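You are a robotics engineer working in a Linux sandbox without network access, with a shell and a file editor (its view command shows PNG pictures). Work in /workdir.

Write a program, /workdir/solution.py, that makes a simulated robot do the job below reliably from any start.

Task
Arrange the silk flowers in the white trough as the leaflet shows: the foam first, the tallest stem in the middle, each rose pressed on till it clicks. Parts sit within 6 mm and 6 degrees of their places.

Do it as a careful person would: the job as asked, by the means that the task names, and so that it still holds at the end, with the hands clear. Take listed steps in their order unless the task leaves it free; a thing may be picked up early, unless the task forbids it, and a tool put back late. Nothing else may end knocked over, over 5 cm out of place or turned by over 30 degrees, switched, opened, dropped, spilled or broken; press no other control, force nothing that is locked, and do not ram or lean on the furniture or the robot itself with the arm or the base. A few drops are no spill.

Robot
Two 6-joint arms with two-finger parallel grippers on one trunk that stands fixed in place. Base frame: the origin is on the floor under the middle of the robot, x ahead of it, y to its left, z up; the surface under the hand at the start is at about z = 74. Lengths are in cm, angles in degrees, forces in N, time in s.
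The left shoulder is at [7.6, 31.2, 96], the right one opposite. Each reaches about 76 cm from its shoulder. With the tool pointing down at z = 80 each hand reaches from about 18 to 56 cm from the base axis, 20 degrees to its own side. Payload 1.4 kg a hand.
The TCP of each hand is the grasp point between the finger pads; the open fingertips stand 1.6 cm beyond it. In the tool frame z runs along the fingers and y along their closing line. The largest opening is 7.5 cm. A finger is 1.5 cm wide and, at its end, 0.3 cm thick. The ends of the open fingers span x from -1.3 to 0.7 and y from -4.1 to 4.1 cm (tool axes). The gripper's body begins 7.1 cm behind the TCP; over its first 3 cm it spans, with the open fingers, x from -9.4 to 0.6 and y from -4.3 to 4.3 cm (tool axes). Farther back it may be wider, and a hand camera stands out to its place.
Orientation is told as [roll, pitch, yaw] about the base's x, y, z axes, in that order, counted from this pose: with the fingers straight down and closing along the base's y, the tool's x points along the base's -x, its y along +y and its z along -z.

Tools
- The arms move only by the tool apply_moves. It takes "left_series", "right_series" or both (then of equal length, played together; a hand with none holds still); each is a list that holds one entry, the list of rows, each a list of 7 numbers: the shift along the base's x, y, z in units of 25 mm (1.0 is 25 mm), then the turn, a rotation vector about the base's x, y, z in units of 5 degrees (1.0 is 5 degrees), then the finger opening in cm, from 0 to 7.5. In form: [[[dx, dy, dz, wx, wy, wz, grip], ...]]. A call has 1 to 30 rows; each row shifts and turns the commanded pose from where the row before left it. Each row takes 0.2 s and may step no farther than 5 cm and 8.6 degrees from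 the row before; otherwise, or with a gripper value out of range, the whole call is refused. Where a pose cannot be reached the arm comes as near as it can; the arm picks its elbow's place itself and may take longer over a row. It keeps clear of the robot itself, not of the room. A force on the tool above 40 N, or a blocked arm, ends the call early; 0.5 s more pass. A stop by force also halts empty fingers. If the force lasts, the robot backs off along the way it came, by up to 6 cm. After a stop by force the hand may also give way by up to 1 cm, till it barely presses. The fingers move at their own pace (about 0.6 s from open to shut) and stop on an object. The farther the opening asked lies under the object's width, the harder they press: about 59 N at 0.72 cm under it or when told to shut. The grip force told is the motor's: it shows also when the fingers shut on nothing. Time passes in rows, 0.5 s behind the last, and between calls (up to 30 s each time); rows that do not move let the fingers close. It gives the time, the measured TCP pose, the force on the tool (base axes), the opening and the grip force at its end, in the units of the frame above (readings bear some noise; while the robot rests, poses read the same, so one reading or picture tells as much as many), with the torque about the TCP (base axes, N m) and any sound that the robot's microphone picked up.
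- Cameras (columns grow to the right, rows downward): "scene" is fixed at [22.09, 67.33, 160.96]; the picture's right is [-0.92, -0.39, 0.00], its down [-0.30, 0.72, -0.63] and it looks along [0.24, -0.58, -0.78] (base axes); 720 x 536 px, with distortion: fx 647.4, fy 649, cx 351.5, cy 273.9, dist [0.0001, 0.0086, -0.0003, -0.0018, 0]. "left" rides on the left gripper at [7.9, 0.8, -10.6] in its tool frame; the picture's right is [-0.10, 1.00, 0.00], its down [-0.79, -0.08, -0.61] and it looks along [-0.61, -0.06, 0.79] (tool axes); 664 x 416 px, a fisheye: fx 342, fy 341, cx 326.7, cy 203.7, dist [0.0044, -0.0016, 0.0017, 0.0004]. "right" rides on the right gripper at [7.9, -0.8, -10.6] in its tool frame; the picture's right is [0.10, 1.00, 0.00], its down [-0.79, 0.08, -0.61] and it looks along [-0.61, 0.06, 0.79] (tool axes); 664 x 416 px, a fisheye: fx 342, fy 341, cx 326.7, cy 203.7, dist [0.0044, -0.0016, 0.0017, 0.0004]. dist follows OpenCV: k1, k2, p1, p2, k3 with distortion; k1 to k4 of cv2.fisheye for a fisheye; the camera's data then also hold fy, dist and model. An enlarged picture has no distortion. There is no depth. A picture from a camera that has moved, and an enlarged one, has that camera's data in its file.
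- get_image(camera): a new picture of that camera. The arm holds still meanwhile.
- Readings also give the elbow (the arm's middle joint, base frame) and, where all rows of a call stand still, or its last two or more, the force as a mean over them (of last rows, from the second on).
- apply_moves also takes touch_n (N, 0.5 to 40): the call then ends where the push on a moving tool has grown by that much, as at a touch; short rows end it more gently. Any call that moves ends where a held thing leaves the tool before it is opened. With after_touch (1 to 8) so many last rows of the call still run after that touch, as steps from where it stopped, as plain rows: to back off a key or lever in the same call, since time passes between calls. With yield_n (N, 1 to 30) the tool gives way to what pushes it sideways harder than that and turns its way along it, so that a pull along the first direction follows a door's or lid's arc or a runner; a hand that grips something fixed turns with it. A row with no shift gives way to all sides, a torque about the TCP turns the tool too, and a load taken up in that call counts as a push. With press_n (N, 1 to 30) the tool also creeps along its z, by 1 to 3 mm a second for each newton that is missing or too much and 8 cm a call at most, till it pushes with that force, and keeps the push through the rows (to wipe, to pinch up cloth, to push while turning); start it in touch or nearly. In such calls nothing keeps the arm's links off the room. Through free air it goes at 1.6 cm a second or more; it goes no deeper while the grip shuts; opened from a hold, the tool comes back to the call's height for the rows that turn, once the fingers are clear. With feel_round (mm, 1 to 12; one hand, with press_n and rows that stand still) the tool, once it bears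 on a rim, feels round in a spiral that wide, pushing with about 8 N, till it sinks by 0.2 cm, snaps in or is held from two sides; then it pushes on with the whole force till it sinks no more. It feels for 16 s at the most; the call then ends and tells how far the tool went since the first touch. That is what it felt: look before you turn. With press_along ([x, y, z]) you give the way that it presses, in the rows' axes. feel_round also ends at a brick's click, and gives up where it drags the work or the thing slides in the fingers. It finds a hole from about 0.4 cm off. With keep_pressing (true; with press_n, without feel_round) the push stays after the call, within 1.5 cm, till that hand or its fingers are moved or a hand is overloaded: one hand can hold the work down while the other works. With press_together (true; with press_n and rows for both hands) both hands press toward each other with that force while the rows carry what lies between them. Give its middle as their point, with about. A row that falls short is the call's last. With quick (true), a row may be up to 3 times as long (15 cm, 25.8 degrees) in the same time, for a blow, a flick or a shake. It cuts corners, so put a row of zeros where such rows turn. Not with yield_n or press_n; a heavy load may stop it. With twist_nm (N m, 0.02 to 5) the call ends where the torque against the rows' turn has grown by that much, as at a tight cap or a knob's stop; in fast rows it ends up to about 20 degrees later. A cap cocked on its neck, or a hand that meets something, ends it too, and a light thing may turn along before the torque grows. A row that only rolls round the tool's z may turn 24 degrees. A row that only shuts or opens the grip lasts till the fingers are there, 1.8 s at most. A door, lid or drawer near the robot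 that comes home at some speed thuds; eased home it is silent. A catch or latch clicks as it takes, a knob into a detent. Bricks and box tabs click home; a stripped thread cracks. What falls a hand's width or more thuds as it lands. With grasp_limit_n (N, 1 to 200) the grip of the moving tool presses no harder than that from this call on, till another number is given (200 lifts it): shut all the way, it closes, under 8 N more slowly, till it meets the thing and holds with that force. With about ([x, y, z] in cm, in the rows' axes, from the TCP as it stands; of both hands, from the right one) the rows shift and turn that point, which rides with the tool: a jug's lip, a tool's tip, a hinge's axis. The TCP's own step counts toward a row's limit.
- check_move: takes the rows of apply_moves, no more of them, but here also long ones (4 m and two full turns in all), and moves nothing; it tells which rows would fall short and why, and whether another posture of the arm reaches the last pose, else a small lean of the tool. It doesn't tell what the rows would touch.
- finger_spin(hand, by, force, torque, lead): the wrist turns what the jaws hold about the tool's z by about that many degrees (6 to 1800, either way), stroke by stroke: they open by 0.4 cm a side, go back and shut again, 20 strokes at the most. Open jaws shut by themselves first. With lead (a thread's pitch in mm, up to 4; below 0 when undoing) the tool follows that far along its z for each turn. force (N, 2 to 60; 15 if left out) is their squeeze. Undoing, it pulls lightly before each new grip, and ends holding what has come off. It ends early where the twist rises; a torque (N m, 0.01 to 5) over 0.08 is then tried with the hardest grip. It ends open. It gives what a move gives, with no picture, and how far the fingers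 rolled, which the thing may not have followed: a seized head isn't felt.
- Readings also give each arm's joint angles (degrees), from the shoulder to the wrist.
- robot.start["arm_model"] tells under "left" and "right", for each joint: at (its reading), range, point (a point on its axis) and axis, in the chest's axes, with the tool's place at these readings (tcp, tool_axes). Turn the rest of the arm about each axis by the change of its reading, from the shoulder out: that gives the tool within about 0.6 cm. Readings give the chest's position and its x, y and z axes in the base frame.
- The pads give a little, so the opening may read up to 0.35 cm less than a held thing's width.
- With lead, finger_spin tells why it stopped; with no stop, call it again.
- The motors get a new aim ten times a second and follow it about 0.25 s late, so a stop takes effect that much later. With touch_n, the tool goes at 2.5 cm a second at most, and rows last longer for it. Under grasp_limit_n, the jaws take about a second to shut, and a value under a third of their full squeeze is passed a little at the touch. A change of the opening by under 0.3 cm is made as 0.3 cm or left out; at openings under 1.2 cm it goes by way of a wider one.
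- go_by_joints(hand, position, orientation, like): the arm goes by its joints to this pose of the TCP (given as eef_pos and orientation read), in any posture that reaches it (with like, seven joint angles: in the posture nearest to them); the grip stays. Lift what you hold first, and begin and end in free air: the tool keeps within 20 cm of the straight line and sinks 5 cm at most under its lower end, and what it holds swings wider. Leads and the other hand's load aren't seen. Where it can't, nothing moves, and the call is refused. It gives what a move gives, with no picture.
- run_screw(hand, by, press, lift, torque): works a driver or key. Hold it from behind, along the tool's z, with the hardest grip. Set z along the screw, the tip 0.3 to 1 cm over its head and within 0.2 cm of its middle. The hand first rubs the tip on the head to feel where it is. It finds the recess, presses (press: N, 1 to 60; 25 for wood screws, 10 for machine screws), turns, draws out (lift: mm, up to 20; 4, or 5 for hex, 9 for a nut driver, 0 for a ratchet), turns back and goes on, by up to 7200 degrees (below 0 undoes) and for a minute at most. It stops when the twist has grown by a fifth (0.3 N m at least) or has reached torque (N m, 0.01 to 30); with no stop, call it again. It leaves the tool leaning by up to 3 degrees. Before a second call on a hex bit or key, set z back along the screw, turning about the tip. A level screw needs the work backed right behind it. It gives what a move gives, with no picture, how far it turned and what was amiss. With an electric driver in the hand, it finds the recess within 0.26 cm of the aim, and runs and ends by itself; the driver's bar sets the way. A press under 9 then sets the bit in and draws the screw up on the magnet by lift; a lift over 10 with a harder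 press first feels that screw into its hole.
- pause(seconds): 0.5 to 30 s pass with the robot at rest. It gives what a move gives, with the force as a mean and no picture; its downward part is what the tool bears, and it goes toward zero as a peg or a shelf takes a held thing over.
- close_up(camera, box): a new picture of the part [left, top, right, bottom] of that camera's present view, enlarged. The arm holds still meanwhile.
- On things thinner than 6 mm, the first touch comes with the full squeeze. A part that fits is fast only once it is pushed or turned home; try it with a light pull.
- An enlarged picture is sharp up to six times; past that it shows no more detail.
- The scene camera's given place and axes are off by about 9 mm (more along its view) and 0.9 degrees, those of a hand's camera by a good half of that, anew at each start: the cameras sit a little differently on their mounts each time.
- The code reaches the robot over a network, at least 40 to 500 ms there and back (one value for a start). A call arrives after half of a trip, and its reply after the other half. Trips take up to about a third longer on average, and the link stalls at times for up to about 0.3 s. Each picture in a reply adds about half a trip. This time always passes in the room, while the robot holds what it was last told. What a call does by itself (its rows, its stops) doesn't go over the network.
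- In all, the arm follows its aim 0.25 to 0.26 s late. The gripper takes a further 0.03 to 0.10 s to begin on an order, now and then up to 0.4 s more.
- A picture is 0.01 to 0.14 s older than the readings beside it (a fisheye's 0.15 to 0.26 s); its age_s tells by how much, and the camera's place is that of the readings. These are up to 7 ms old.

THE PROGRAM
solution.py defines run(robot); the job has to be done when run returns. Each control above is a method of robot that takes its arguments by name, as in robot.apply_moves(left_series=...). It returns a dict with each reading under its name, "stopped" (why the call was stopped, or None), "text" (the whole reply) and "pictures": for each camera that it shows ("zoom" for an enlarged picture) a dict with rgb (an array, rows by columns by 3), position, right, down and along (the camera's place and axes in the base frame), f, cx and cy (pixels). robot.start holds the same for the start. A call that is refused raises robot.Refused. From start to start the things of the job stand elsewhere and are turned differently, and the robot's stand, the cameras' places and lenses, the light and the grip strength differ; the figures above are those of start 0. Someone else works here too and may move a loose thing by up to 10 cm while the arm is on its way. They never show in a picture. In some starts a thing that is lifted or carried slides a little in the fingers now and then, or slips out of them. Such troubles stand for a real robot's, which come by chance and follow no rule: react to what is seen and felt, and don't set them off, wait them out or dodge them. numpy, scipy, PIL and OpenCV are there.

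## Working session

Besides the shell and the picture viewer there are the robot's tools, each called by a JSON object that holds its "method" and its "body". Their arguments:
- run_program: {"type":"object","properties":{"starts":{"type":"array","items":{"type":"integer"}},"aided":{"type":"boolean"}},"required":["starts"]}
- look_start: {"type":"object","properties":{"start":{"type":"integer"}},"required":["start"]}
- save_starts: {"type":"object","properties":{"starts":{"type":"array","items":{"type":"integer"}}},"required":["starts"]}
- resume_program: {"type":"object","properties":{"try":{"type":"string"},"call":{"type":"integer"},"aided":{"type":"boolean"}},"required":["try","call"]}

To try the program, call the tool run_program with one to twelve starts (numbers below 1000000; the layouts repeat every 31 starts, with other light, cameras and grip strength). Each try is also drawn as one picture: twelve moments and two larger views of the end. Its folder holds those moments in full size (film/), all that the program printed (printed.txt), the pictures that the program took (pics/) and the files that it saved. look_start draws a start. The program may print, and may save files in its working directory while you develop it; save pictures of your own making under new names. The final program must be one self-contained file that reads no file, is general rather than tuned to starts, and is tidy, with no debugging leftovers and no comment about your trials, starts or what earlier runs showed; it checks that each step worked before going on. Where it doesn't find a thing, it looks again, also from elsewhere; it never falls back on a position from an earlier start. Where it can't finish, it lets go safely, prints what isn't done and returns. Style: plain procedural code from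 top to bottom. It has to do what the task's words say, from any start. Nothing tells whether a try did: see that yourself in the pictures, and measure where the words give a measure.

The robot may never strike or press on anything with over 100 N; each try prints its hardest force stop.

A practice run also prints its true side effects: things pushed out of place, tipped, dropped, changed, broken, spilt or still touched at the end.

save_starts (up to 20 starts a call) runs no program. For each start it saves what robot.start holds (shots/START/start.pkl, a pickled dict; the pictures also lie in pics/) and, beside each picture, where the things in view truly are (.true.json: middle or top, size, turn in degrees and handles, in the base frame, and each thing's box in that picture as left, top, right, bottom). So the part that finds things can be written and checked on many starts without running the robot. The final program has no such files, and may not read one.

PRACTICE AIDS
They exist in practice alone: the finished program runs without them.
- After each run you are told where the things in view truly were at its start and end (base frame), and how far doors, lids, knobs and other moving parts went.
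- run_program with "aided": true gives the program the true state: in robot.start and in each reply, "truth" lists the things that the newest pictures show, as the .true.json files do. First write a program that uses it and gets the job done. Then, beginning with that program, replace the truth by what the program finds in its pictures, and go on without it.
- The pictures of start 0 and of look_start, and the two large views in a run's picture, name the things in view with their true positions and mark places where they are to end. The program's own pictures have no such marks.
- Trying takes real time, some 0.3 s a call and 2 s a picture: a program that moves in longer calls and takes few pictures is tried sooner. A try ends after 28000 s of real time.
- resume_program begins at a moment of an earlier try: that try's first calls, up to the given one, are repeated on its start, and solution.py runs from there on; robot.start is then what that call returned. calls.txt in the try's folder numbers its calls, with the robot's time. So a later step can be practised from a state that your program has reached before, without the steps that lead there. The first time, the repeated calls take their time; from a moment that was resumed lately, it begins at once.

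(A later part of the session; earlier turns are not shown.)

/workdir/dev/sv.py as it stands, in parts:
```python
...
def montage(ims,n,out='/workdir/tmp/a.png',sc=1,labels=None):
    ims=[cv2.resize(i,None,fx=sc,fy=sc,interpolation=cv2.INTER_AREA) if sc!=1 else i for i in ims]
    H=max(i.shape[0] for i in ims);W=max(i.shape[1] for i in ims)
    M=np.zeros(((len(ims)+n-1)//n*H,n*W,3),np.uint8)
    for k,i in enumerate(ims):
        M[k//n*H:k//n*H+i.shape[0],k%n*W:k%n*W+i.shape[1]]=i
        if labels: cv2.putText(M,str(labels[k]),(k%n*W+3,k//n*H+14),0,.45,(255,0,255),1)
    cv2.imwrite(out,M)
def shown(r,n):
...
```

```bash
cd /workdir; for s in 0 1 2 3 4 5; do echo "=== $s"; grep -c . runs/030_start$s/log.txt; grep -E '!!|tight' runs/030_start$s/log.txt | cut -c1-260 | uniq -f4 | head -14; tail -12 runs/030_start$s/log.txt | cut -c1-220; done
```

```text
=== 0
169
   !! call 279 ["right hand would fall short: row 1, 2, 3 (row 1: the arm would meet the robot's body; short by 3.3 cm and 0.0 degrees; another posture of the arm reaches the last pose)"]
   !! call 293 ["right hand would fall short: row 2, 3 (row 2: the arm would meet the robot's body; short by 5.5 cm and 13.0 degrees; another posture of the arm reaches the last pose)"]
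   !! call 294 ["right hand would fall short: row 2, 3 (row 2: the arm would meet the robot's body; short by 4.2 cm and 10.0 degrees; another posture of the arm reaches the last pose)"]
   !! call 295 ["right hand would fall short: row 3 (row 3: the arm would meet the robot's body; short by 8.1 cm and 0.0 degrees; another posture of the arm reaches the last pose)"]
   !! call 315 ["right hand would fall short: row 1, 2, 3 (row 1: the arm would meet the robot's body; short by 4.1 cm and 0.0 degrees; another posture of the arm reaches the last pose)"]
   !! call 316 ["right hand would fall short: row 1, 2 (row 1: the arm would meet the robot's body; short by 4.9 cm and 0.0 degrees; another posture of the arm reaches the last pose)"]
   !! call 432 apply_moves stopped: None | heard: 'snap'
   fit [68] 18 wood q 0.99 [ 45.12 -30.94  74.  ] moved [-0.47  0.35  0.  ] [-0.1  0.1  1.2] 0.0s
plan blue rose az 21 here 1.34 there 0.23 tilt 55 az2 10
   fit [69] 18 wood q 0.79 [ 44.89 -31.21  74.46] moved [-0.27  0.01  0.46] [0.6 0.4 0.2] 0.1s
   fit [69] 18 wood q 0.80 [ 44.91 -31.17  74.45] moved [ 1.59 -1.21  0.13] [ 3.8  5.1 -2.1] 0.0s
shut 577.7 [ 48.72 -30.31  78.19] [-9.4, -57.6, 28.6] F [0.46, -0.35, -0.11] w 3.7 58.7 off [ 0.32  0.41 -1.4 ] ask [-2.4  2.7  4.2]  
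az 17.588561381841707
   fit [70] 3 stem q 1.00 [50.39 14.13 78.  ] moved [ 0.29 -1.16  0.41] [ 0. -0.  0.] 0.1s
   fit [71] 3 stem q 0.58 [50.38 15.55 79.32] moved [-0.16  0.18  1.74] [ 0.2 -0.3  0. ] 0.3s
   fit [70, 71] 3 green q 0.43 [50.39 16.46 91.18] moved [ 0.05  1.12 -0.26] [0.3 0.6 0. ] 0.5s
TROUBLE the blue rose is not seen over its stem call 460
 589.6 [36.93 28.7  95.4 ] [-2.9, -52.4, -46.7] F [-0.98, -1.44, -0.33] w 7.48 0.0 off [-0.12  1.09  0.03] ask [-2.4 -3.6  0.6]  
 589.6 [50.72 15.41 94.33] [1.6, -58.6, 16.9] F [-1.35, -1.58, -0.4] w 3.7 59.0 off [ 0.31 -0.34 -1.8 ] ask [ 1.2  2.5 -0.3]  
=== 1
78
   !! call 152 ["right hand would fall short: row 1 (row 1: the arm would meet the robot's body; short by 1.0 cm and 0.0 degrees; another posture of the arm reaches the last pose)"]
   !! call 178 ["right hand would fall short: row 2, 3 (row 2: the arm would meet the robot's body; short by 4.5 cm and 6.0 degrees; no clear posture reaches the last pose from here; it does with the tool turned by [-8.0, -4.0, -12.0] degrees about the base ax
   !! call 179 ["right hand would fall short: row 2, 3 (row 2: the arm would meet the robot's body; short by 2.3 cm and 3.0 degrees; no clear posture reaches the last pose from here; it does with the tool turned by [-8.0, -4.0, -12.0] degrees about the base ax
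   !! call 180 ["right hand would fall short: row 1, 2, 3 (row 1: the arm would meet the robot's body; short by 4.9 cm and 0.0 degrees; no clear posture reaches the last pose from here; it does with the tool turned by [-8.0, -4.0, -12.0] degrees about the base
   !! call 181 ["right hand would fall short: row 3 (row 3: the arm would meet the robot's body; short by 2.8 cm and 0.0 degrees; no clear posture reaches the last pose from here; it does with the tool turned by [-8.0, -4.0, -12.0] degrees about the base axes)
   !! call 182 ["right hand would fall short: row 1, 2, 3 (row 1: the arm would meet the robot's body; short by 6.6 cm and 0.0 degrees; no clear posture reaches the last pose from here; it does with the tool turned by [-8.0, -4.0, -12.0] degrees about the base
   tight routes [np.float64(-0.7), np.float64(-1.1), np.float64(-1.0)]
   !! call 183 ["right hand would fall short: row 3 (row 3: the arm would meet the robot's body; short by 2.8 cm and 0.0 degrees; no clear posture reaches the last pose from here; it does with the tool turned by [-8.0, -4.0, -12.0] degrees about the base axes)
   !! call 184 ["right hand would fall short: row 3 (row 3: the arm would meet the robot's body; short by 2.9 cm and 0.0 degrees; no clear posture reaches the last pose from here; it does with the tool turned by [-8.0, -4.0, -12.0] degrees about the base axes)
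   !! call 178 ["right hand would fall short: row 2, 3 (row 2: the arm would meet the robot's body; short by 4.5 cm and 6.0 degrees; no clear posture reaches the last pose from here; it does with the tool turned by [-8.0
   !! call 179 ["right hand would fall short: row 2, 3 (row 2: the arm would meet the robot's body; short by 2.3 cm and 3.0 degrees; no clear posture reaches the last pose from here; it does with the tool turned by [-8.0
   !! call 180 ["right hand would fall short: row 1, 2, 3 (row 1: the arm would meet the robot's body; short by 4.9 cm and 0.0 degrees; no clear posture reaches the last pose from here; it does with the tool turned by [-
   !! call 181 ["right hand would fall short: row 3 (row 3: the arm would meet the robot's body; short by 2.8 cm and 0.0 degrees; no clear posture reaches the last pose from here; it does with the tool turned by [-8.0, -
   !! call 182 ["right hand would fall short: row 1, 2, 3 (row 1: the arm would meet the robot's body; short by 6.6 cm and 0.0 degrees; no clear posture reaches the last pose from here; it does with the tool turned by [-
   tight routes [np.float64(-0.7), np.float64(-1.1), np.float64(-1.0)]
   !! call 183 ["right hand would fall short: row 3 (row 3: the arm would meet the robot's body; short by 2.8 cm and 0.0 degrees; no clear posture reaches the last pose from here; it does with the tool turned by [-8.0, -
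   !! call 184 ["right hand would fall short: row 3 (row 3: the arm would meet the robot's body; short by 2.9 cm and 0.0 degrees; no clear posture reaches the last pose from here; it does with the tool turned by [-8.0, -
   !! call 185 ["right hand would fall short: row 3 (row 3: the arm would meet the robot's body; short by 2.9 cm and 0.0 degrees; no clear posture reaches the last pose from here; it does with the tool turned by [-8.0, -
TROUBLE the right hand finds no free way call 185
 213.6 [46.46 -1.99 92.75] [-6.5, -56.7, 25.7] F [0.6, -0.3, -0.6] w 2.25 0.1 off [ 1.19  0.89 -1.3 ] ask [-2.6  1.7  3.3]  
 213.6 [ 26.38 -16.7   97.3 ] [1.5, -54.5, 32.6] F [0.5, -0.6, -0.9] w 7.5 0.0 off [-0.01 -0.05  0.5 ] ask [ 0.6 -2.6 -0. ]  
=== 2
78
   !! call 136 ["right hand would fall short: row 2 (row 2: the arm would meet the robot's body; short by 3.2 cm and 9.0 degrees; another posture of the arm reaches the last pose)"]
   !! call 167 ["right hand would fall short: row 2, 3 (row 2: the arm would meet the robot's body; short by 3.8 cm and 5.0 degrees; no clear posture reaches the last pose from here; it does with the tool turned by [-7.0, -3.0, -13.0] degrees about the base ax
   !! call 168 ["right hand would fall short: row 1, 2, 3 (row 1: the arm would meet the robot's body; short by 4.3 cm and 0.0 degrees; no clear posture reaches the last pose from here; it does with the tool turned by [-7.0, -3.0, -13.0] degrees about the base
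   !! call 169 ["right hand would fall short: row 3 (row 3: the arm would meet the robot's body; short by 5.7 cm and 0.0 degrees; no clear posture reaches the last pose from here; it does with the tool turned by [-7.0, -3.0, -13.0] degrees about the base axes)
   tight routes [np.float64(-0.0), np.float64(-0.1), np.float64(-0.9), np.float64(-1.0), np.float64(-1.0), np.float64(-1.8), np.float64(-0.9), np.float64(-1.7)]
   !! call 170 ["right hand would fall short: row 3 (row 3: the arm would meet the robot's body; short by 2.4 cm and 0.0 degrees; no clear posture reaches the last pose from here; it does with the tool turned by [-7.0, -3.0, -13.0] degrees about the base axes)
   !! call 171 ["right hand would fall short: row 3 (row 3: the arm would meet the robot's body; short by 2.3 cm and 0.0 degrees; no clear posture reaches the last pose from here; it does with the tool turned by [-7.0, -3.0, -13.0] degrees about the base axes)
   !! call 173 ["right hand would fall short: row 3 (row 3: the arm would meet the robot's body; short by 2.5 cm and 0.0 degrees; no clear posture reaches the last pose from here; it does with the tool turned by [-7.0, -3.0, -13.0] degrees about the base axes)
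   !! call 175 ['right hand would fall short: row 2, 3 (row 2: joint 4 at its end (1 is at the shoulder); short by 0.9 cm and 1.0 degrees; no clear posture reaches the last pose from here; it does with the tool turned by [-7.0, -3.0, -13.0] degrees about the b
   !! call 176 ['right hand would fall short: row 2, 3 (row 2: joint 4 at its end (1 is at the shoulder); short by 2.0 cm and 3.0 degrees; no clear posture reaches the last pose from here; it does with the tool turned by [-7.0, -3.0, -13.0] degrees about the b
   !! call 177 ['right hand would fall short: row 2, 3 (row 2: joint 4 at its end (1 is at the shoulder); short by 1.3 cm and 2.0 degrees; no clear posture reaches the last pose from here; it does with the tool turned by [-7.0, -3.0, -13.0] degrees about the b
   tight routes [np.float64(-0.0), np.float64(-0.1), np.float64(-0.9), np.float64(-1.0), np.float64(-1.0), np.float64(-1.8), np.float64(-0.9), np.float64(-1.7)]
   !! call 170 ["right hand would fall short: row 3 (row 3: the arm would meet the robot's body; short by 2.4 cm and 0.0 degrees; no clear posture reaches the last pose from here; it does with the tool turned by [-7.0, -
   !! call 171 ["right hand would fall short: row 3 (row 3: the arm would meet the robot's body; short by 2.3 cm and 0.0 degrees; no clear posture reaches the last pose from here; it does with the tool turned by [-7.0, -
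   !! call 172 ["right hand would fall short: row 3 (row 3: the arm would meet the robot's body; short by 2.3 cm and 0.0 degrees; no clear posture reaches the last pose from here; it does with the tool turned by [-7.0, -
   !! call 173 ["right hand would fall short: row 3 (row 3: the arm would meet the robot's body; short by 2.5 cm and 0.0 degrees; no clear posture reaches the last pose from here; it does with the tool turned by [-7.0, -
   !! call 174 ["right hand would fall short: row 3 (row 3: the arm would meet the robot's body; short by 2.5 cm and 0.0 degrees; no clear posture reaches the last pose from here; it does with the tool turned by [-7.0, -
   !! call 175 ['right hand would fall short: row 2, 3 (row 2: joint 4 at its end (1 is at the shoulder); short by 0.9 cm and 1.0 degrees; no clear posture reaches the last pose from here; it does with the tool turned by
   !! call 176 ['right hand would fall short: row 2, 3 (row 2: joint 4 at its end (1 is at the shoulder); short by 2.0 cm and 3.0 degrees; no clear posture reaches the last pose from here; it does with the tool turned by
   !! call 177 ['right hand would fall short: row 2, 3 (row 2: joint 4 at its end (1 is at the shoulder); short by 1.3 cm and 2.0 degrees; no clear posture reaches the last pose from here; it does with the tool turned by
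TROUBLE the right hand finds no free way call 177
 215.9 [46.89 -2.34 92.57] [1.5, -54.8, 21.1] F [0.2, -0.2, -0.4] w 2.23 0.1 off [ 0.44  0.25 -0.1 ] ask [ 0.8 -0.1  0.4]  
 215.9 [ 27.41 -17.31  97.31] [1.6, -59.6, 31.5] F [0.4, 0.6, -0.2] w 7.5 0.1 off [ 0.09 -0.   -1.32] ask [-0.1  2.6 -0.4]  
=== 3
112
   !! call 265 ["right hand would fall short: row 2, 3 (row 2: the arm would meet the robot's body; short by 0.6 cm and 2.0 degrees; no clear posture reaches the last pose from here; it does with the tool turned by [-11.0, 6.0, -9.0] degrees about the base axe
   !! call 266 ["right hand would fall short: row 3 (row 3: the arm would meet the robot's body; short by 0.7 cm and 0.0 degrees; no clear posture reaches the last pose from here; it does with the tool turned by [-11.0, 6.0, -9.0] degrees about the base axes)"
   !! call 267 ["right hand would fall short: row 2, 3 (row 2: the arm would meet the robot's body; short by 5.3 cm and 16.0 degrees; no clear posture reaches the last pose from here; it does with the tool turned by [-11.0, 6.0, -9.0] degrees about the base ax
   !! call 268 ["right hand would fall short: row 3 (row 3: the arm would meet the robot's body; short by 1.1 cm and 0.0 degrees; no clear posture reaches the last pose from here; it does with the tool turned by [-11.0, 6.0, -9.0] degrees about the base axes)"
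   !! call 269 ["right hand would fall short: row 3 (row 3: the arm would meet the robot's body; short by 8.1 cm and 0.0 degrees; no clear posture reaches the last pose from here; it does with the tool turned by [-11.0, 6.0, -9.0] degrees about the base axes)"
   !! call 270 ["right hand would fall short: row 3 (row 3: the arm would meet the robot's body; short by 1.4 cm and 0.0 degrees; no clear posture reaches the last pose from here; it does with the tool turned by [-11.0, 6.0, -9.0] degrees about the base axes)"
   !! call 271 ["right hand would fall short: row 3 (row 3: the arm would meet the robot's body; short by 6.7 cm and 0.0 degrees; no clear posture reaches the last pose from here; it does with the tool turned by [-11.0, 6.0, -9.0] degrees about the base axes)"
   !! call 272 ["right hand would fall short: row 3 (row 3: the arm would meet the robot's body; short by 1.4 cm and 0.0 degrees; no clear posture reaches the last pose from here; it does with the tool turned by [-11.0, 6.0, -9.0] degrees about the base axes)"
   !! call 273 ["right hand would fall short: row 3 (row 3: the arm would meet the robot's body; short by 4.7 cm and 0.0 degrees; no clear posture reaches the last pose from here; it does with the tool turned by [-11.0, 6.0, -9.0] degrees about the base axes)"
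   !! call 274 ["right hand would fall short: row 3 (row 3: the arm would meet the robot's body; short by 1.0 cm and 0.0 degrees; no clear posture reaches the last pose from here; it does with the tool turned by [-11.0, 6.0, -9.0] degrees about the base axes)"
   tight routes [np.float64(-0.7)]
   !! call 275 ['right hand would fall short: row 1, 2, 3 (row 1: joint 4 at its end (1 is at the shoulder); short by 2.8 cm and 0.0 degrees; no clear posture reaches the last pose from here; it does with the tool turned by [-11.0, 6.0, -9.0] degrees about the
   !! call 268 ["right hand would fall short: row 3 (row 3: the arm would meet the robot's body; short by 1.1 cm and 0.0 degrees; no clear posture reaches the last pose from here; it does with the tool turned by [-11.0, 
   !! call 269 ["right hand would fall short: row 3 (row 3: the arm would meet the robot's body; short by 8.1 cm and 0.0 degrees; no clear posture reaches the last pose from here; it does with the tool turned by [-11.0, 
   !! call 270 ["right hand would fall short: row 3 (row 3: the arm would meet the robot's body; short by 1.4 cm and 0.0 degrees; no clear posture reaches the last pose from here; it does with the tool turned by [-11.0, 
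   !! call 271 ["right hand would fall short: row 3 (row 3: the arm would meet the robot's body; short by 6.7 cm and 0.0 degrees; no clear posture reaches the last pose from here; it does with the tool turned by [-11.0, 
   !! call 272 ["right hand would fall short: row 3 (row 3: the arm would meet the robot's body; short by 1.4 cm and 0.0 degrees; no clear posture reaches the last pose from here; it does with the tool turned by [-11.0, 
   !! call 273 ["right hand would fall short: row 3 (row 3: the arm would meet the robot's body; short by 4.7 cm and 0.0 degrees; no clear posture reaches the last pose from here; it does with the tool turned by [-11.0, 
   !! call 274 ["right hand would fall short: row 3 (row 3: the arm would meet the robot's body; short by 1.0 cm and 0.0 degrees; no clear posture reaches the last pose from here; it does with the tool turned by [-11.0, 
   tight routes [np.float64(-0.7)]
   !! call 275 ['right hand would fall short: row 1, 2, 3 (row 1: joint 4 at its end (1 is at the shoulder); short by 2.8 cm and 0.0 degrees; no clear posture reaches the last pose from here; it does with the tool turned
TROUBLE the right hand finds no free way call 275
 337.9 [49.7  -5.01 93.48] [-0.8, -54.8, 16.7] F [-1.4, 1.5, -0.5] w 1.22 52.3 off [ 0.53 -0.47  0.1 ] ask [-1.8 -0.7  0.2]  
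 337.9 [ 31.83 -29.98 105.93] [1.5, -32.9, -0.1] F [0.3, 0.1, -0.7] w 7.51 0.1 off [ 0.   -0.    0.13] ask [ 0.9 -1.7 -0.3]  
=== 4
194
   !! call 266 ["right hand would fall short: row 1, 2 (row 1: the arm would meet the robot's body; short by 5.9 cm and 0.0 degrees; another posture of the arm reaches the last pose)"]
   !! call 311 ["right hand would fall short: row 2, 3 (row 2: the arm would meet the robot's body; short by 1.3 cm and 3.0 degrees; another posture of the arm reaches the last pose)"]
   !! call 419 apply_moves stopped: None | heard: 'snap'
   tight routes [np.float64(-0.8), np.float64(-0.4), np.float64(-0.2), np.float64(-0.2)]
   !! call 490 apply_moves stopped: None | heard: 'snap'
== checkpoint rose2 call 499 t 751.6
   fit [80] 15 wood q 0.98 [ 48.37 -31.73  74.  ] moved [-0.14  0.06  0.  ] [0.1 0.1 0.5] 0.0s
plan white rose az 8 here 1.05 there 1.42 tilt 50 az2 41
   fit [81] 15 wood q 0.91 [ 48.57 -31.71  74.21] moved [-0.06  0.27  0.21] [ 1.  -0.2 -0.3] 0.0s
shut 772.9 [ 49.23 -23.88  78.11] [-4.3, -50.7, 10.2] F [-0.24, -0.15, -0.14] w 3.6 52.1 off [-0.11 -0.11 -0.05] ask [-2.5  0.1  1.5]  
az 48.18858919838117
   fit [82] 3 stem q 0.99 [49.73 -0.51 78.07] moved [-0.46 -0.24  0.48] [ 0.6  0.6 -0. ] 0.0s
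   fit [83] 3 stem q 0.89 [49.9  -1.08 77.85] moved [-0.38 -0.82  0.26] [-2.6  1.4  0. ] 0.1s
   fit [82, 83] 3 green q 0.44 [49.76 -0.54 94.54] moved [-0.15 -0.   -0.37] [-0.  -0.6 -0. ] 0.4s
TROUBLE the white rose is not seen over its stem call 519
 782.9 [31.42  4.41 99.16] [-2.0, -56.6, -15.8] F [0.0, 0.88, 0.76] w 7.5 0.0 off [-0.    0.    0.09] ask [-0.9  0.7  0.3]  
 782.9 [49.94 -0.4  97.73] [-4.1, -51.1, 51.1] F [-0.78, -0.72, -0.23] w 3.6 51.6 off [-0.12 -0.09 -0.17] ask [-1.4 -0.1  1.9]  
=== 5
188
   !! call 173 ["right hand would fall short: row 1, 2, 3 (row 1: the arm would meet the robot's body; short by 3.4 cm and 0.0 degrees; another posture of the arm reaches the last pose)"]
   !! call 174 ["right hand would fall short: row 3 (row 3: the arm would meet the robot's body; short by 4.2 cm and 0.0 degrees; another posture of the arm reaches the last pose)"]
   tight routes [np.float64(-0.3), np.float64(-0.3), np.float64(-0.3), np.float64(-1.0), np.float64(-0.1), np.float64(-0.6), np.float64(-0.9), np.float64(-0.8), np.float64(-1.4)]
   !! call 175 ['right hand would fall short: row 2, 3 (row 2: joint 4 at its end (1 is at the shoulder); short by 0.4 cm and 1.0 degrees; another posture of the arm reaches the last pose)']
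   !! call 176 ["right hand would fall short: row 2, 3 (row 2: the arm would meet the robot's body; short by 1.5 cm and 2.0 degrees; another posture of the arm reaches the last pose)"]
   !! call 180 ["right hand would fall short: row 1, 2, 3 (row 1: the arm would meet the robot's body; short by 6.0 cm and 0.0 degrees; another posture of the arm reaches the last pose)"]
   !! call 181 ["right hand would fall short: row 1, 2, 3 (row 1: the arm would meet the robot's body; short by 6.9 cm and 0.0 degrees; another posture of the arm reaches the last pose)"]
   tight routes [np.float64(-1.9), np.float64(-0.0), np.float64(-0.8), np.float64(-0.7), np.float64(-1.1)]
   !! call 182 ["right hand would fall short: row 1, 2, 3 (row 1: the arm would meet the robot's body; short by 10.9 cm and 0.0 degrees; another posture of the arm reaches the last pose)"]
   !! call 285 ["right hand would fall short: row 1, 2, 3 (row 1: the arm would meet the robot's body; short by 3.9 cm and 0.0 degrees; another posture of the arm reaches the last pose)"]
   !! call 286 ["right hand would fall short: row 1, 2, 3 (row 1: the arm would meet the robot's body; short by 4.6 cm and 0.0 degrees; another posture of the arm reaches the last pose)"]
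   !! call 290 ["right hand would fall short: row 1 (row 1: the arm would meet the robot's body; short by 1.6 cm and 0.0 degrees; another posture of the arm reaches the last pose)"]
   !! call 406 apply_moves stopped: None | heard: 'snap'
== checkpoint rose2 call 471 t 656.4
   fit [72] 15 wood q 0.99 [ 51.82 -28.93  74.  ] moved [-0.12 -0.03 -0.  ] [0.  0.  0.3] 0.0s
plan white rose az 18 here 0.95 there 0.64 tilt 40 az2 20
   fit [73] 15 wood q 1.00 [ 51.97 -28.54  73.97] moved [-0.41  0.27 -0.03] [0.6 0.4 0.1] 0.0s
shut 676.6 [ 52.93 -20.95  77.9 ] [-3.2, -40.6, 19.7] F [0.1, 0.03, 0.1] w 3.69 51.5 off [-0.07 -0.25 -0.19] ask [-1.9  0.6  1.5]  
az 27.5978942759426
   fit [74] 3 stem q 0.96 [50.55  0.13 77.87] moved [-0.42 -0.29  0.27] [-0.   0.1  0. ] 0.0s
   fit [75] 3 stem q 0.81 [50.52  0.4  78.45] moved [-0.33 -0.04  0.85] [-0.3  0.5 -0. ] 0.0s
   fit [74, 75] 3 green q 0.36 [50.67  0.87 95.35] moved [-0.05  0.18  0.2 ] [ 0.9  0.3 -0. ] 0.3s
TROUBLE the white rose is not seen over its stem call 491
 685.5 [35.14 11.78 99.34] [-0.8, -54.2, -37.3] F [-0.1, 0.65, 0.76] w 7.5 0.0 off [ 0.5   0.37 -0.38] ask [-1.2 -2.1 -0.4]  
 685.5 [50.78  0.73 97.75] [-1.2, -41.9, 27.8] F [-1.49, -1.28, -0.56] w 3.69 50.8 off [-0.08  0.1  -0.7 ] ask [-0.8  1.2  0.3]  
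```

```bash
cd /workdir; python3 - <<'E'
exec(open('/workdir/dev/sv.py').read().split("if __name__")[0])
ims=[shown(r,n) for r,ns in (('030_start0',(70,71)),('030_start4',(82,83)),('030_start5',(74,75))) for n in ns]
montage([ims[i] for i in (0,2,4,1,3,5)],3,sc=0.8)
E
```

```text
(no output)
```

View /workdir/tmp/a.png

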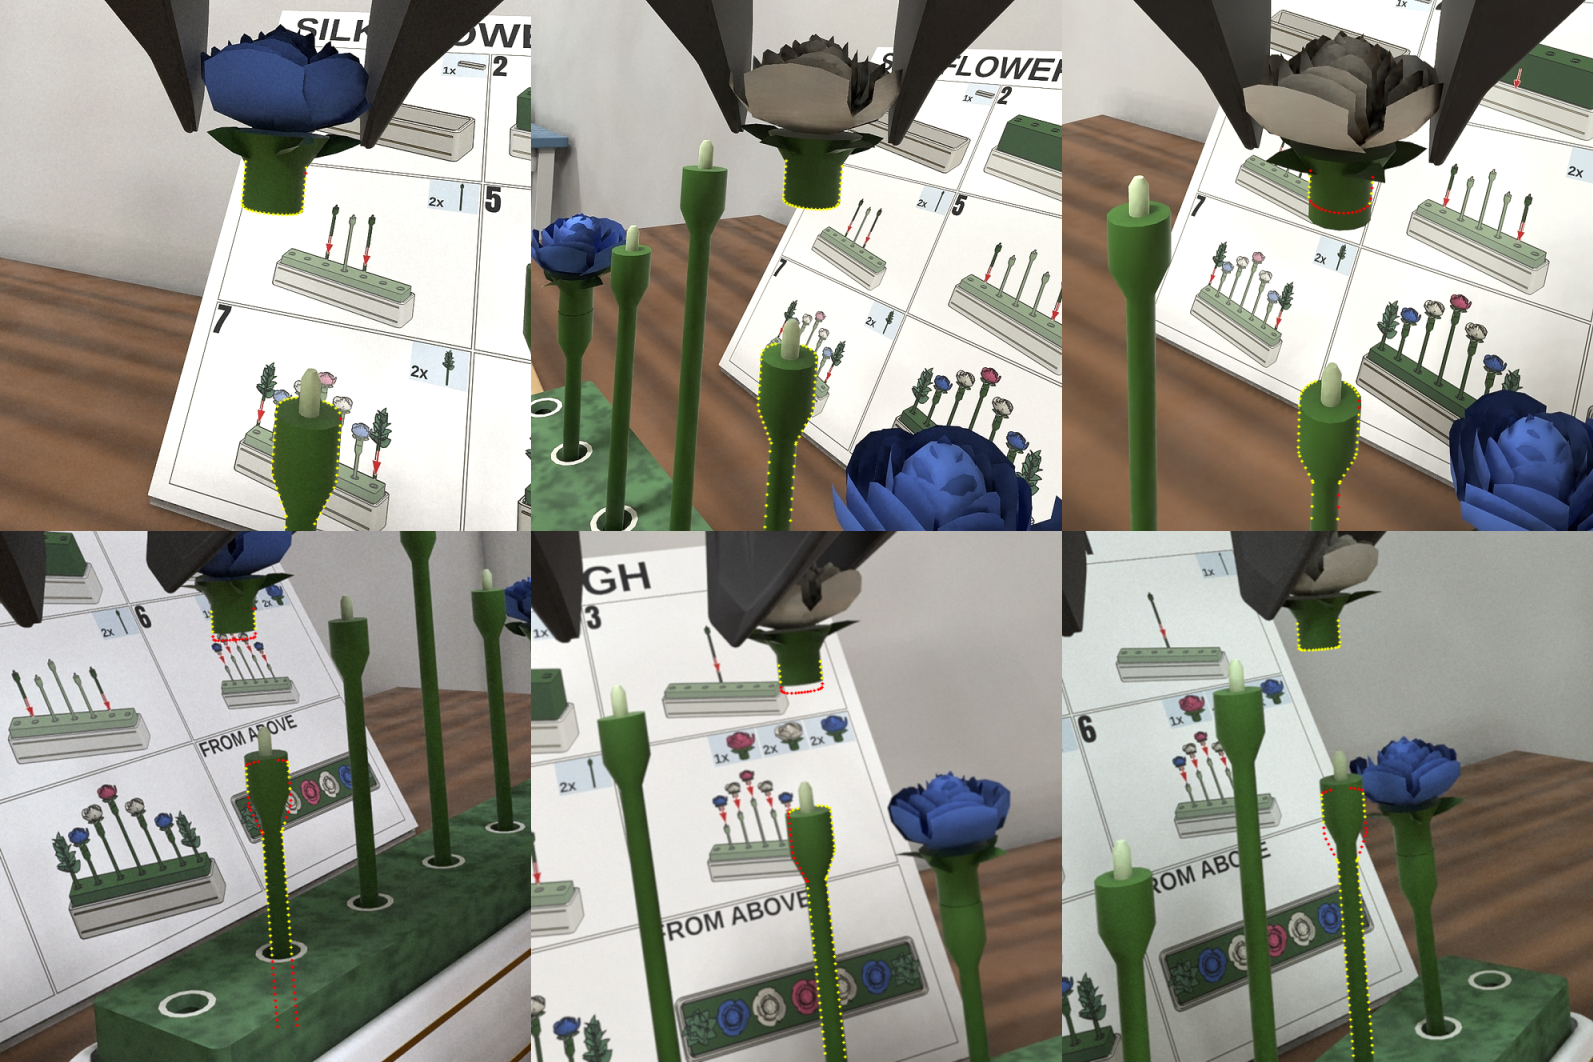

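```bash
cd /workdir; ls runs/030_start1/pics | tail -3; cat dev/kin.py | head -40; python3 - <<'E'
import cv2,glob,numpy as np
ims=[cv2.imread(sorted(glob.glob(f'/workdir/runs/030_start{s}/pics/*scene.png'))[-1]) for s in (1,3)]
cv2.imwrite('/workdir/tmp/a.png',np.hstack(ims))
E
tail -12 runs/030_start1/calls.txt | cut -c1-330
```

```text
215_right.png
216_scene.json
216_scene.png
import numpy as np, pickle
from scipy.spatial.transform import Rotation as Rot
from scipy.optimize import least_squares
R0=np.diag([-1.,1,-1])
def fk(m,q,allp=False):
    R=np.eye(3);t=np.zeros(3);pts=[]
    for i in range(7):
        a=np.array(m['axis'][i]);p=np.array(m['point'][i])
        pts.append(R@p+t+[0,0,96])
        if not a.any(): continue
        Ri=Rot.from_rotvec(a/np.linalg.norm(a)*np.radians(q[i]-m['at'][i])).as_matrix()
        t=t+R@(p-Ri@p);R=R@Ri
    if allp: return np.array(pts)
    return R@np.array(m['tcp'])+t+[0,0,96],R@np.array(m['tool_axes']).T
def tool(az,tilt):
    return Rot.from_euler('z',az,degrees=True).as_matrix()@Rot.from_euler('y',-tilt,degrees=True).as_matrix()@R0
def ik(m,p,R,q0=None):
    idx=[0,1,3,4,5,6]
    lo=np.array(m['range'])[idx,0];hi=np.array(m['range'])[idx,1]
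    def full(x):
        q=np.zeros(7);q[idx]=x;return q
    def f(x):
        P,Q=fk(m,full(x));return np.r_[P-p,20*Rot.from_matrix(Q@R.T).as_rotvec()]
    s=least_squares(f,np.array(q0 if q0 is not None else [0,30,0,80,30,90,0.])[idx],bounds=(lo,hi))
    return full(s.x),np.linalg.norm(s.fun)
if __name__=='__main__':
    np.set_printoptions(precision=1,suppress=True,linewidth=200)
    M=pickle.load(open('shots/0/start.pkl','rb'))['arm_model']
    print(fk(M['left'],[0,0,0,90,0,90,0],True),fk(M['left'],[0,0,0,90,0,90,0]))
    for h,p in [('left',(49.7,4.1,100)),('left',(49.7,-8.5,93)),('left',(60,43,93)),('left',(41,40,81)),('right',(49.7,12.5,92)),('right',(49.7,4.1,100)),('right',(40,-29,77)),('right',(62,-29,77))]:
        b=(6,30 if h=='left' else -30)
        az=np.degrees(np.arctan2(p[1]-b[1],p[0]-b[0]))
        print(h,p,round(az))
        for t in (0,15,30,45,60,90):
            q,e=ik(M[h],np.array(p),tool(az,t)); print('    ',t,q if e<.05 else 'no')
177 213.6 s apply_moves
178 213.9 s check_move
179 214.0 s check_move
180 214.1 s check_move
181 214.1 s check_move
182 214.2 s check_move
183 214.5 s check_move
184 214.6 s check_move
185 214.7 s check_move
186 214.7 s get_image
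187 214.9 s get_image
188 215.1 s get_image
```

View /workdir/tmp/a.png

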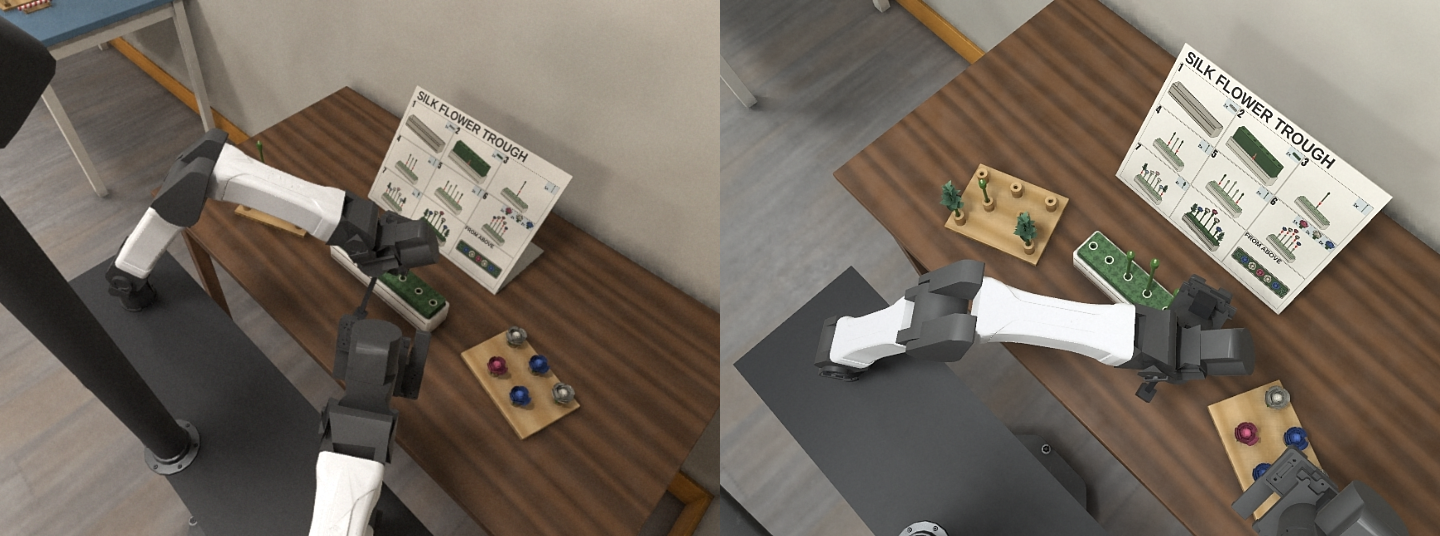

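```bash
cd /workdir; for s in 0 1 2 3 4 5; do echo "=== $s"; grep -E 'stand \[|trough \[' runs/030_start$s/log.txt | cut -c1-50 | tr '\n' ' '; echo; grep -E ' 8 foam' runs/030_start$s/log.txt | head -4 | cut -c1-110;  grep -E 'foam off' runs/030_start$s/log.txt | cut -c9-60 | tr '\n' ' '; echo; grep -cE 'stem off' runs/030_start$s/log.txt; grep -E 'in foam' runs/030_start$s/log.txt | cut -c9-50 | tr '\n' ' '; echo; done
```

```text
=== 0
stem stand [53.77 36.9  74.  ] lean [0. 0.] yaw -1 rose stand [ 45.29 -30.64  74.  ] lean [0. 0.] yaw trough [50.3   6.37 74.  ] lean [0. 0.] yaw -87.8 
   fit [6] 8 foam q 0.99 [36.28  3.96 73.92] moved [-2.96 -0.72 -0.08] [-0.1 -0.3 -0.8] 0.1s
   fit [7] 8 foam q 0.97 [36.57  3.82 74.12] moved [0.25 0.26 0.12] [-0.  -2.5  0.6] 0.1s
   fit [8, 9] 8 foam q 0.87 [50.15  8.02 81.61] moved [-1.72 -0.39 -0.21] [-0.7  0.3  2.1] 0.1s
   fit [10, 11] 8 foam q 0.91 [50.41  6.84 80.32] moved [-0.39  0.12 -0.02] [ 0.1  0.2 -0.7] 0.1s
 [-1.53 -0.07  7.61] lean [-0.   0.1] yaw 3.0  [-0.27  0.19  6.32] lean [-0.1  0.1] yaw -0.7  [ 0.19 -0.01  6.26] lean [ 0.  -0.1] yaw -0.1  [-0.02 -0.05  6.41] lean [0.  0.2] yaw 0.0  [ 0.  -0.   3.6] lean [0. 0.] yaw 0.1  [-0.01 -0.04  0.59] lean [-0.3 -0.1] yaw -0.1 
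10
[0.02 0.08 3.03] lean [ 2.1 -1.5] yaw 61.2 [ 4.61 -0.    2.97] lean [-0.9  0.2] yaw 1 [-4.64  0.02  3.01] lean [0.4 0.6] yaw 58. [9.24 0.02 3.02] lean [-0.6 -1.6] yaw 102. [-9.25 -0.02  2.91] lean [ 0.1 -0.4] yaw 7 
=== 1
stem stand [48.61 40.55 74.  ] lean [0. 0.] yaw -6 rose stand [ 52.3  -30.51  74.  ] lean [0. 0.] yaw trough [49.9   3.65 74.  ] lean [0. 0.] yaw -88.7 
   fit [8] 8 foam q 0.71 [36.04  1.22 74.14] moved [-0.22 -0.96  0.14] [ 0.5 -0.1 -1.1] 0.1s
   fit [8] 8 foam q 1.00 [36.18  5.66 74.02] moved [ 0.49 -0.16 -0.12] [-0.3  1.   0.6] 0.1s
   fit [9] 8 foam q 0.98 [36.71  6.61 74.09] moved [-0.65  0.59  0.09] [ 2.1  2.3 -0.2] 0.0s
   fit [10, 11] 8 foam q 0.94 [50.31  3.49 81.58] moved [ 0.07  0.25 -0.26] [-1.3 -0.2 -0.8] 0.1s
 [0.13 0.24 7.58] lean [-0.4 -0. ] yaw -0.4  [-0.06  0.27  6.39] lean [0.2 0.1] yaw -0.2  [-0.04 -0.12  3.81] lean [ 0.2 -0.1] yaw -0.4  [-0.01  0.03  0.6 ] lean [-0.2 -0.2] yaw -0.2 
4
[0.03 0.04 3.01] lean [1.5 0.3] yaw 58.4 
=== 2
stem stand [52.51 35.55 74.  ] lean [0. 0.] yaw -8 rose stand [ 53.45 -31.7   74.  ] lean [0. 0.] yaw trough [49.34  3.89 74.  ] lean [0. 0.] yaw -74.1 
   fit [6] 8 foam q 0.69 [36.91 -0.41 74.17] moved [ 1.41 -0.09  0.17] [ 0.4 -0.2  0.4] 0.1s
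   fit [6] 8 foam q 1.00 [36.93  4.11 74.08] moved [-0.48 -0.49  0.39] [-3.2 -1.6 -0.2] 0.0s
   fit [7] 8 foam q 0.98 [36.69  4.03 74.07] moved [ 0.31 -0.09  0.07] [-0.5 -1.1  0.2] 0.1s
   fit [8, 9] 8 foam q 0.97 [49.45  4.09 81.75] moved [-0.37  0.15 -0.09] [-0.2 -0.4 -1.2] 0.1s
 [-0.12  0.16  7.75] lean [ 0.2 -0.6] yaw -1.7  [-0.15  0.15  6.42] lean [0.1 0.1] yaw 0.7  [0.05 0.02 3.72] lean [-0.2 -0. ] yaw -0.5  [0.01 0.01 0.63] lean [-0.2 -0.2] yaw -0.2 
4
[-0.03 -0.01  3.  ] lean [ 0.2 -0.5] yaw 4 
=== 3
stem stand [45.44 35.3  74.  ] lean [0. 0.] yaw -6 rose stand [ 45.53 -28.83  74.  ] lean [0. 0.] yaw trough [49.71  3.72 74.  ] lean [0. 0.] yaw -90.5 
   fit [7] 8 foam q 0.68 [36.15 -0.22 74.87] moved [ 1.22 -0.85  0.87] [-1.8 -1.1  2.8] 0.1s
   fit [7] 8 foam q 1.00 [35.96  4.29 74.72] moved [ 0.52 -0.17 -0.06] [-2.9  0.4 -0.2] 0.0s
   fit [8] 8 foam q 0.97 [36.25  4.12 74.03] moved [ 0.73 -0.46  0.03] [-1.6 -1.7  0.2] 0.1s
   fit [9, 10] 8 foam q 0.88 [50.13  2.51 81.41] moved [ 1.04  0.25 -0.28] [-0.   0.4 -2.7] 0.1s
 [1.21 0.29 7.41] lean [0.6 0.4] yaw -2.3  [-0.07  0.12  6.41] lean [-0.2 -0.2] yaw 0.0  [-0.1   0.01  3.79] lean [0.4 0.2] yaw -0.1  [-0.07 -0.09  0.56] lean [-0.1 -0.2] yaw -0.3 
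7
[0.02 0.04 2.99] lean [-0.2 -1.3] yaw 59.6 [ 4.56 -0.04  2.98] lean [-1.6  1.5] yaw 9 [-4.58 -0.01  3.02] lean [ 0.5 -1.6] yaw 2 
=== 4
stem stand [46.85 39.04 74.  ] lean [0. 0.] yaw -9 rose stand [ 48.47 -31.73  74.  ] lean [0. 0.] yaw trough [49.86  4.49 74.  ] lean [0. 0.] yaw -87.9 
   fit [6] 8 foam q 0.99 [37.5  -0.76 74.17] moved [1.76 0.5  0.17] [ 0.1 -1.1  0.6] 0.1s
   fit [7] 8 foam q 0.96 [37.27 -0.47 74.31] moved [ 0.14 -0.19  0.31] [0.3 0.3 0.1] 0.1s
   fit [8, 9] 8 foam q 0.93 [50.43  4.5  82.02] moved [-0.18  0.31 -0.1 ] [-0.4 -0.3 -0.7] 0.1s
   fit [10, 11] 8 foam q 0.89 [50.35  4.69 80.36] moved [-0.17  0.34 -0.01] [-0.1  0.  -0.9] 0.1s
 [-0.02  0.41  8.02] lean [ 0.3 -0.6] yaw 0.6  [-0.17  0.33  6.36] lean [-0.1  0. ] yaw -0.8  [0.12 0.03 6.59] lean [ 0.3 -0.1] yaw -0.2  [0.05 0.   3.51] lean [ 0.2 -0. ] yaw -0.2  [0.02 0.11 0.47] lean [-0.   0.6] yaw 0.3 
11
[-0.03 -0.02  2.97] lean [-1.5 -0.6] yaw 5 [4.63 0.05 2.93] lean [1.9 0.4] yaw 97.3 [-4.63  0.02  2.97] lean [-0.7  1. ] yaw 6 [ 9.29 -0.06  2.91] lean [-0.1 -0.4] yaw 1 [-9.29  0.02  2.93] lean [-1.  -0.4] yaw 6 
=== 5
stem stand [50.99 37.28 74.  ] lean [0. 0.] yaw -1 rose stand [ 51.87 -28.8   74.  ] lean [0. 0.] yaw trough [49.25  5.31 74.  ] lean [0. 0.] yaw -73.0 
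   fit [6] 8 foam q 0.95 [36.6   3.34 73.93] moved [-2.34 -0.4  -0.07] [ 0.3 -0.5 -1. ] 0.1s
   fit [7] 8 foam q 0.96 [36.93  3.54 74.06] moved [-0.    0.45  0.06] [ 0.8 -0.7  0.2] 0.0s
   fit [8, 9] 8 foam q 0.91 [49.6   5.89 81.98] moved [-0.74  0.57 -0.04] [ 0.5 -0.3  0.7] 0.1s
   fit [10, 11] 8 foam q 0.94 [49.67  5.2  80.56] moved [ 0.04  0.24 -0.07] [-0.  -0.   0.2] 0.1s
 [-0.57  0.4   7.98] lean [ 0.8 -0.9] yaw 0.4  [0.05 0.26 6.56] lean [ 0.3 -0.3] yaw 0.1  [-0.02  0.01  3.56] lean [0.3 0. ] yaw 0.1  [ 0.06 -0.09  0.6 ] lean [-0.3 -0. ] yaw -0.1 
10
[-0.02 -0.    3.01] lean [0.4 0.1] yaw 43. [4.6  0.03 2.93] lean [ 1.4 -0.9] yaw 96.5 [-4.53  0.05  2.93] lean [ 1.8 -1.9] yaw 4 [ 9.3  -0.14  2.89] lean [-0.9 -0.5] yaw 9 [-9.29  0.07  3.05] lean [1.1 0.6] yaw 52. 
```

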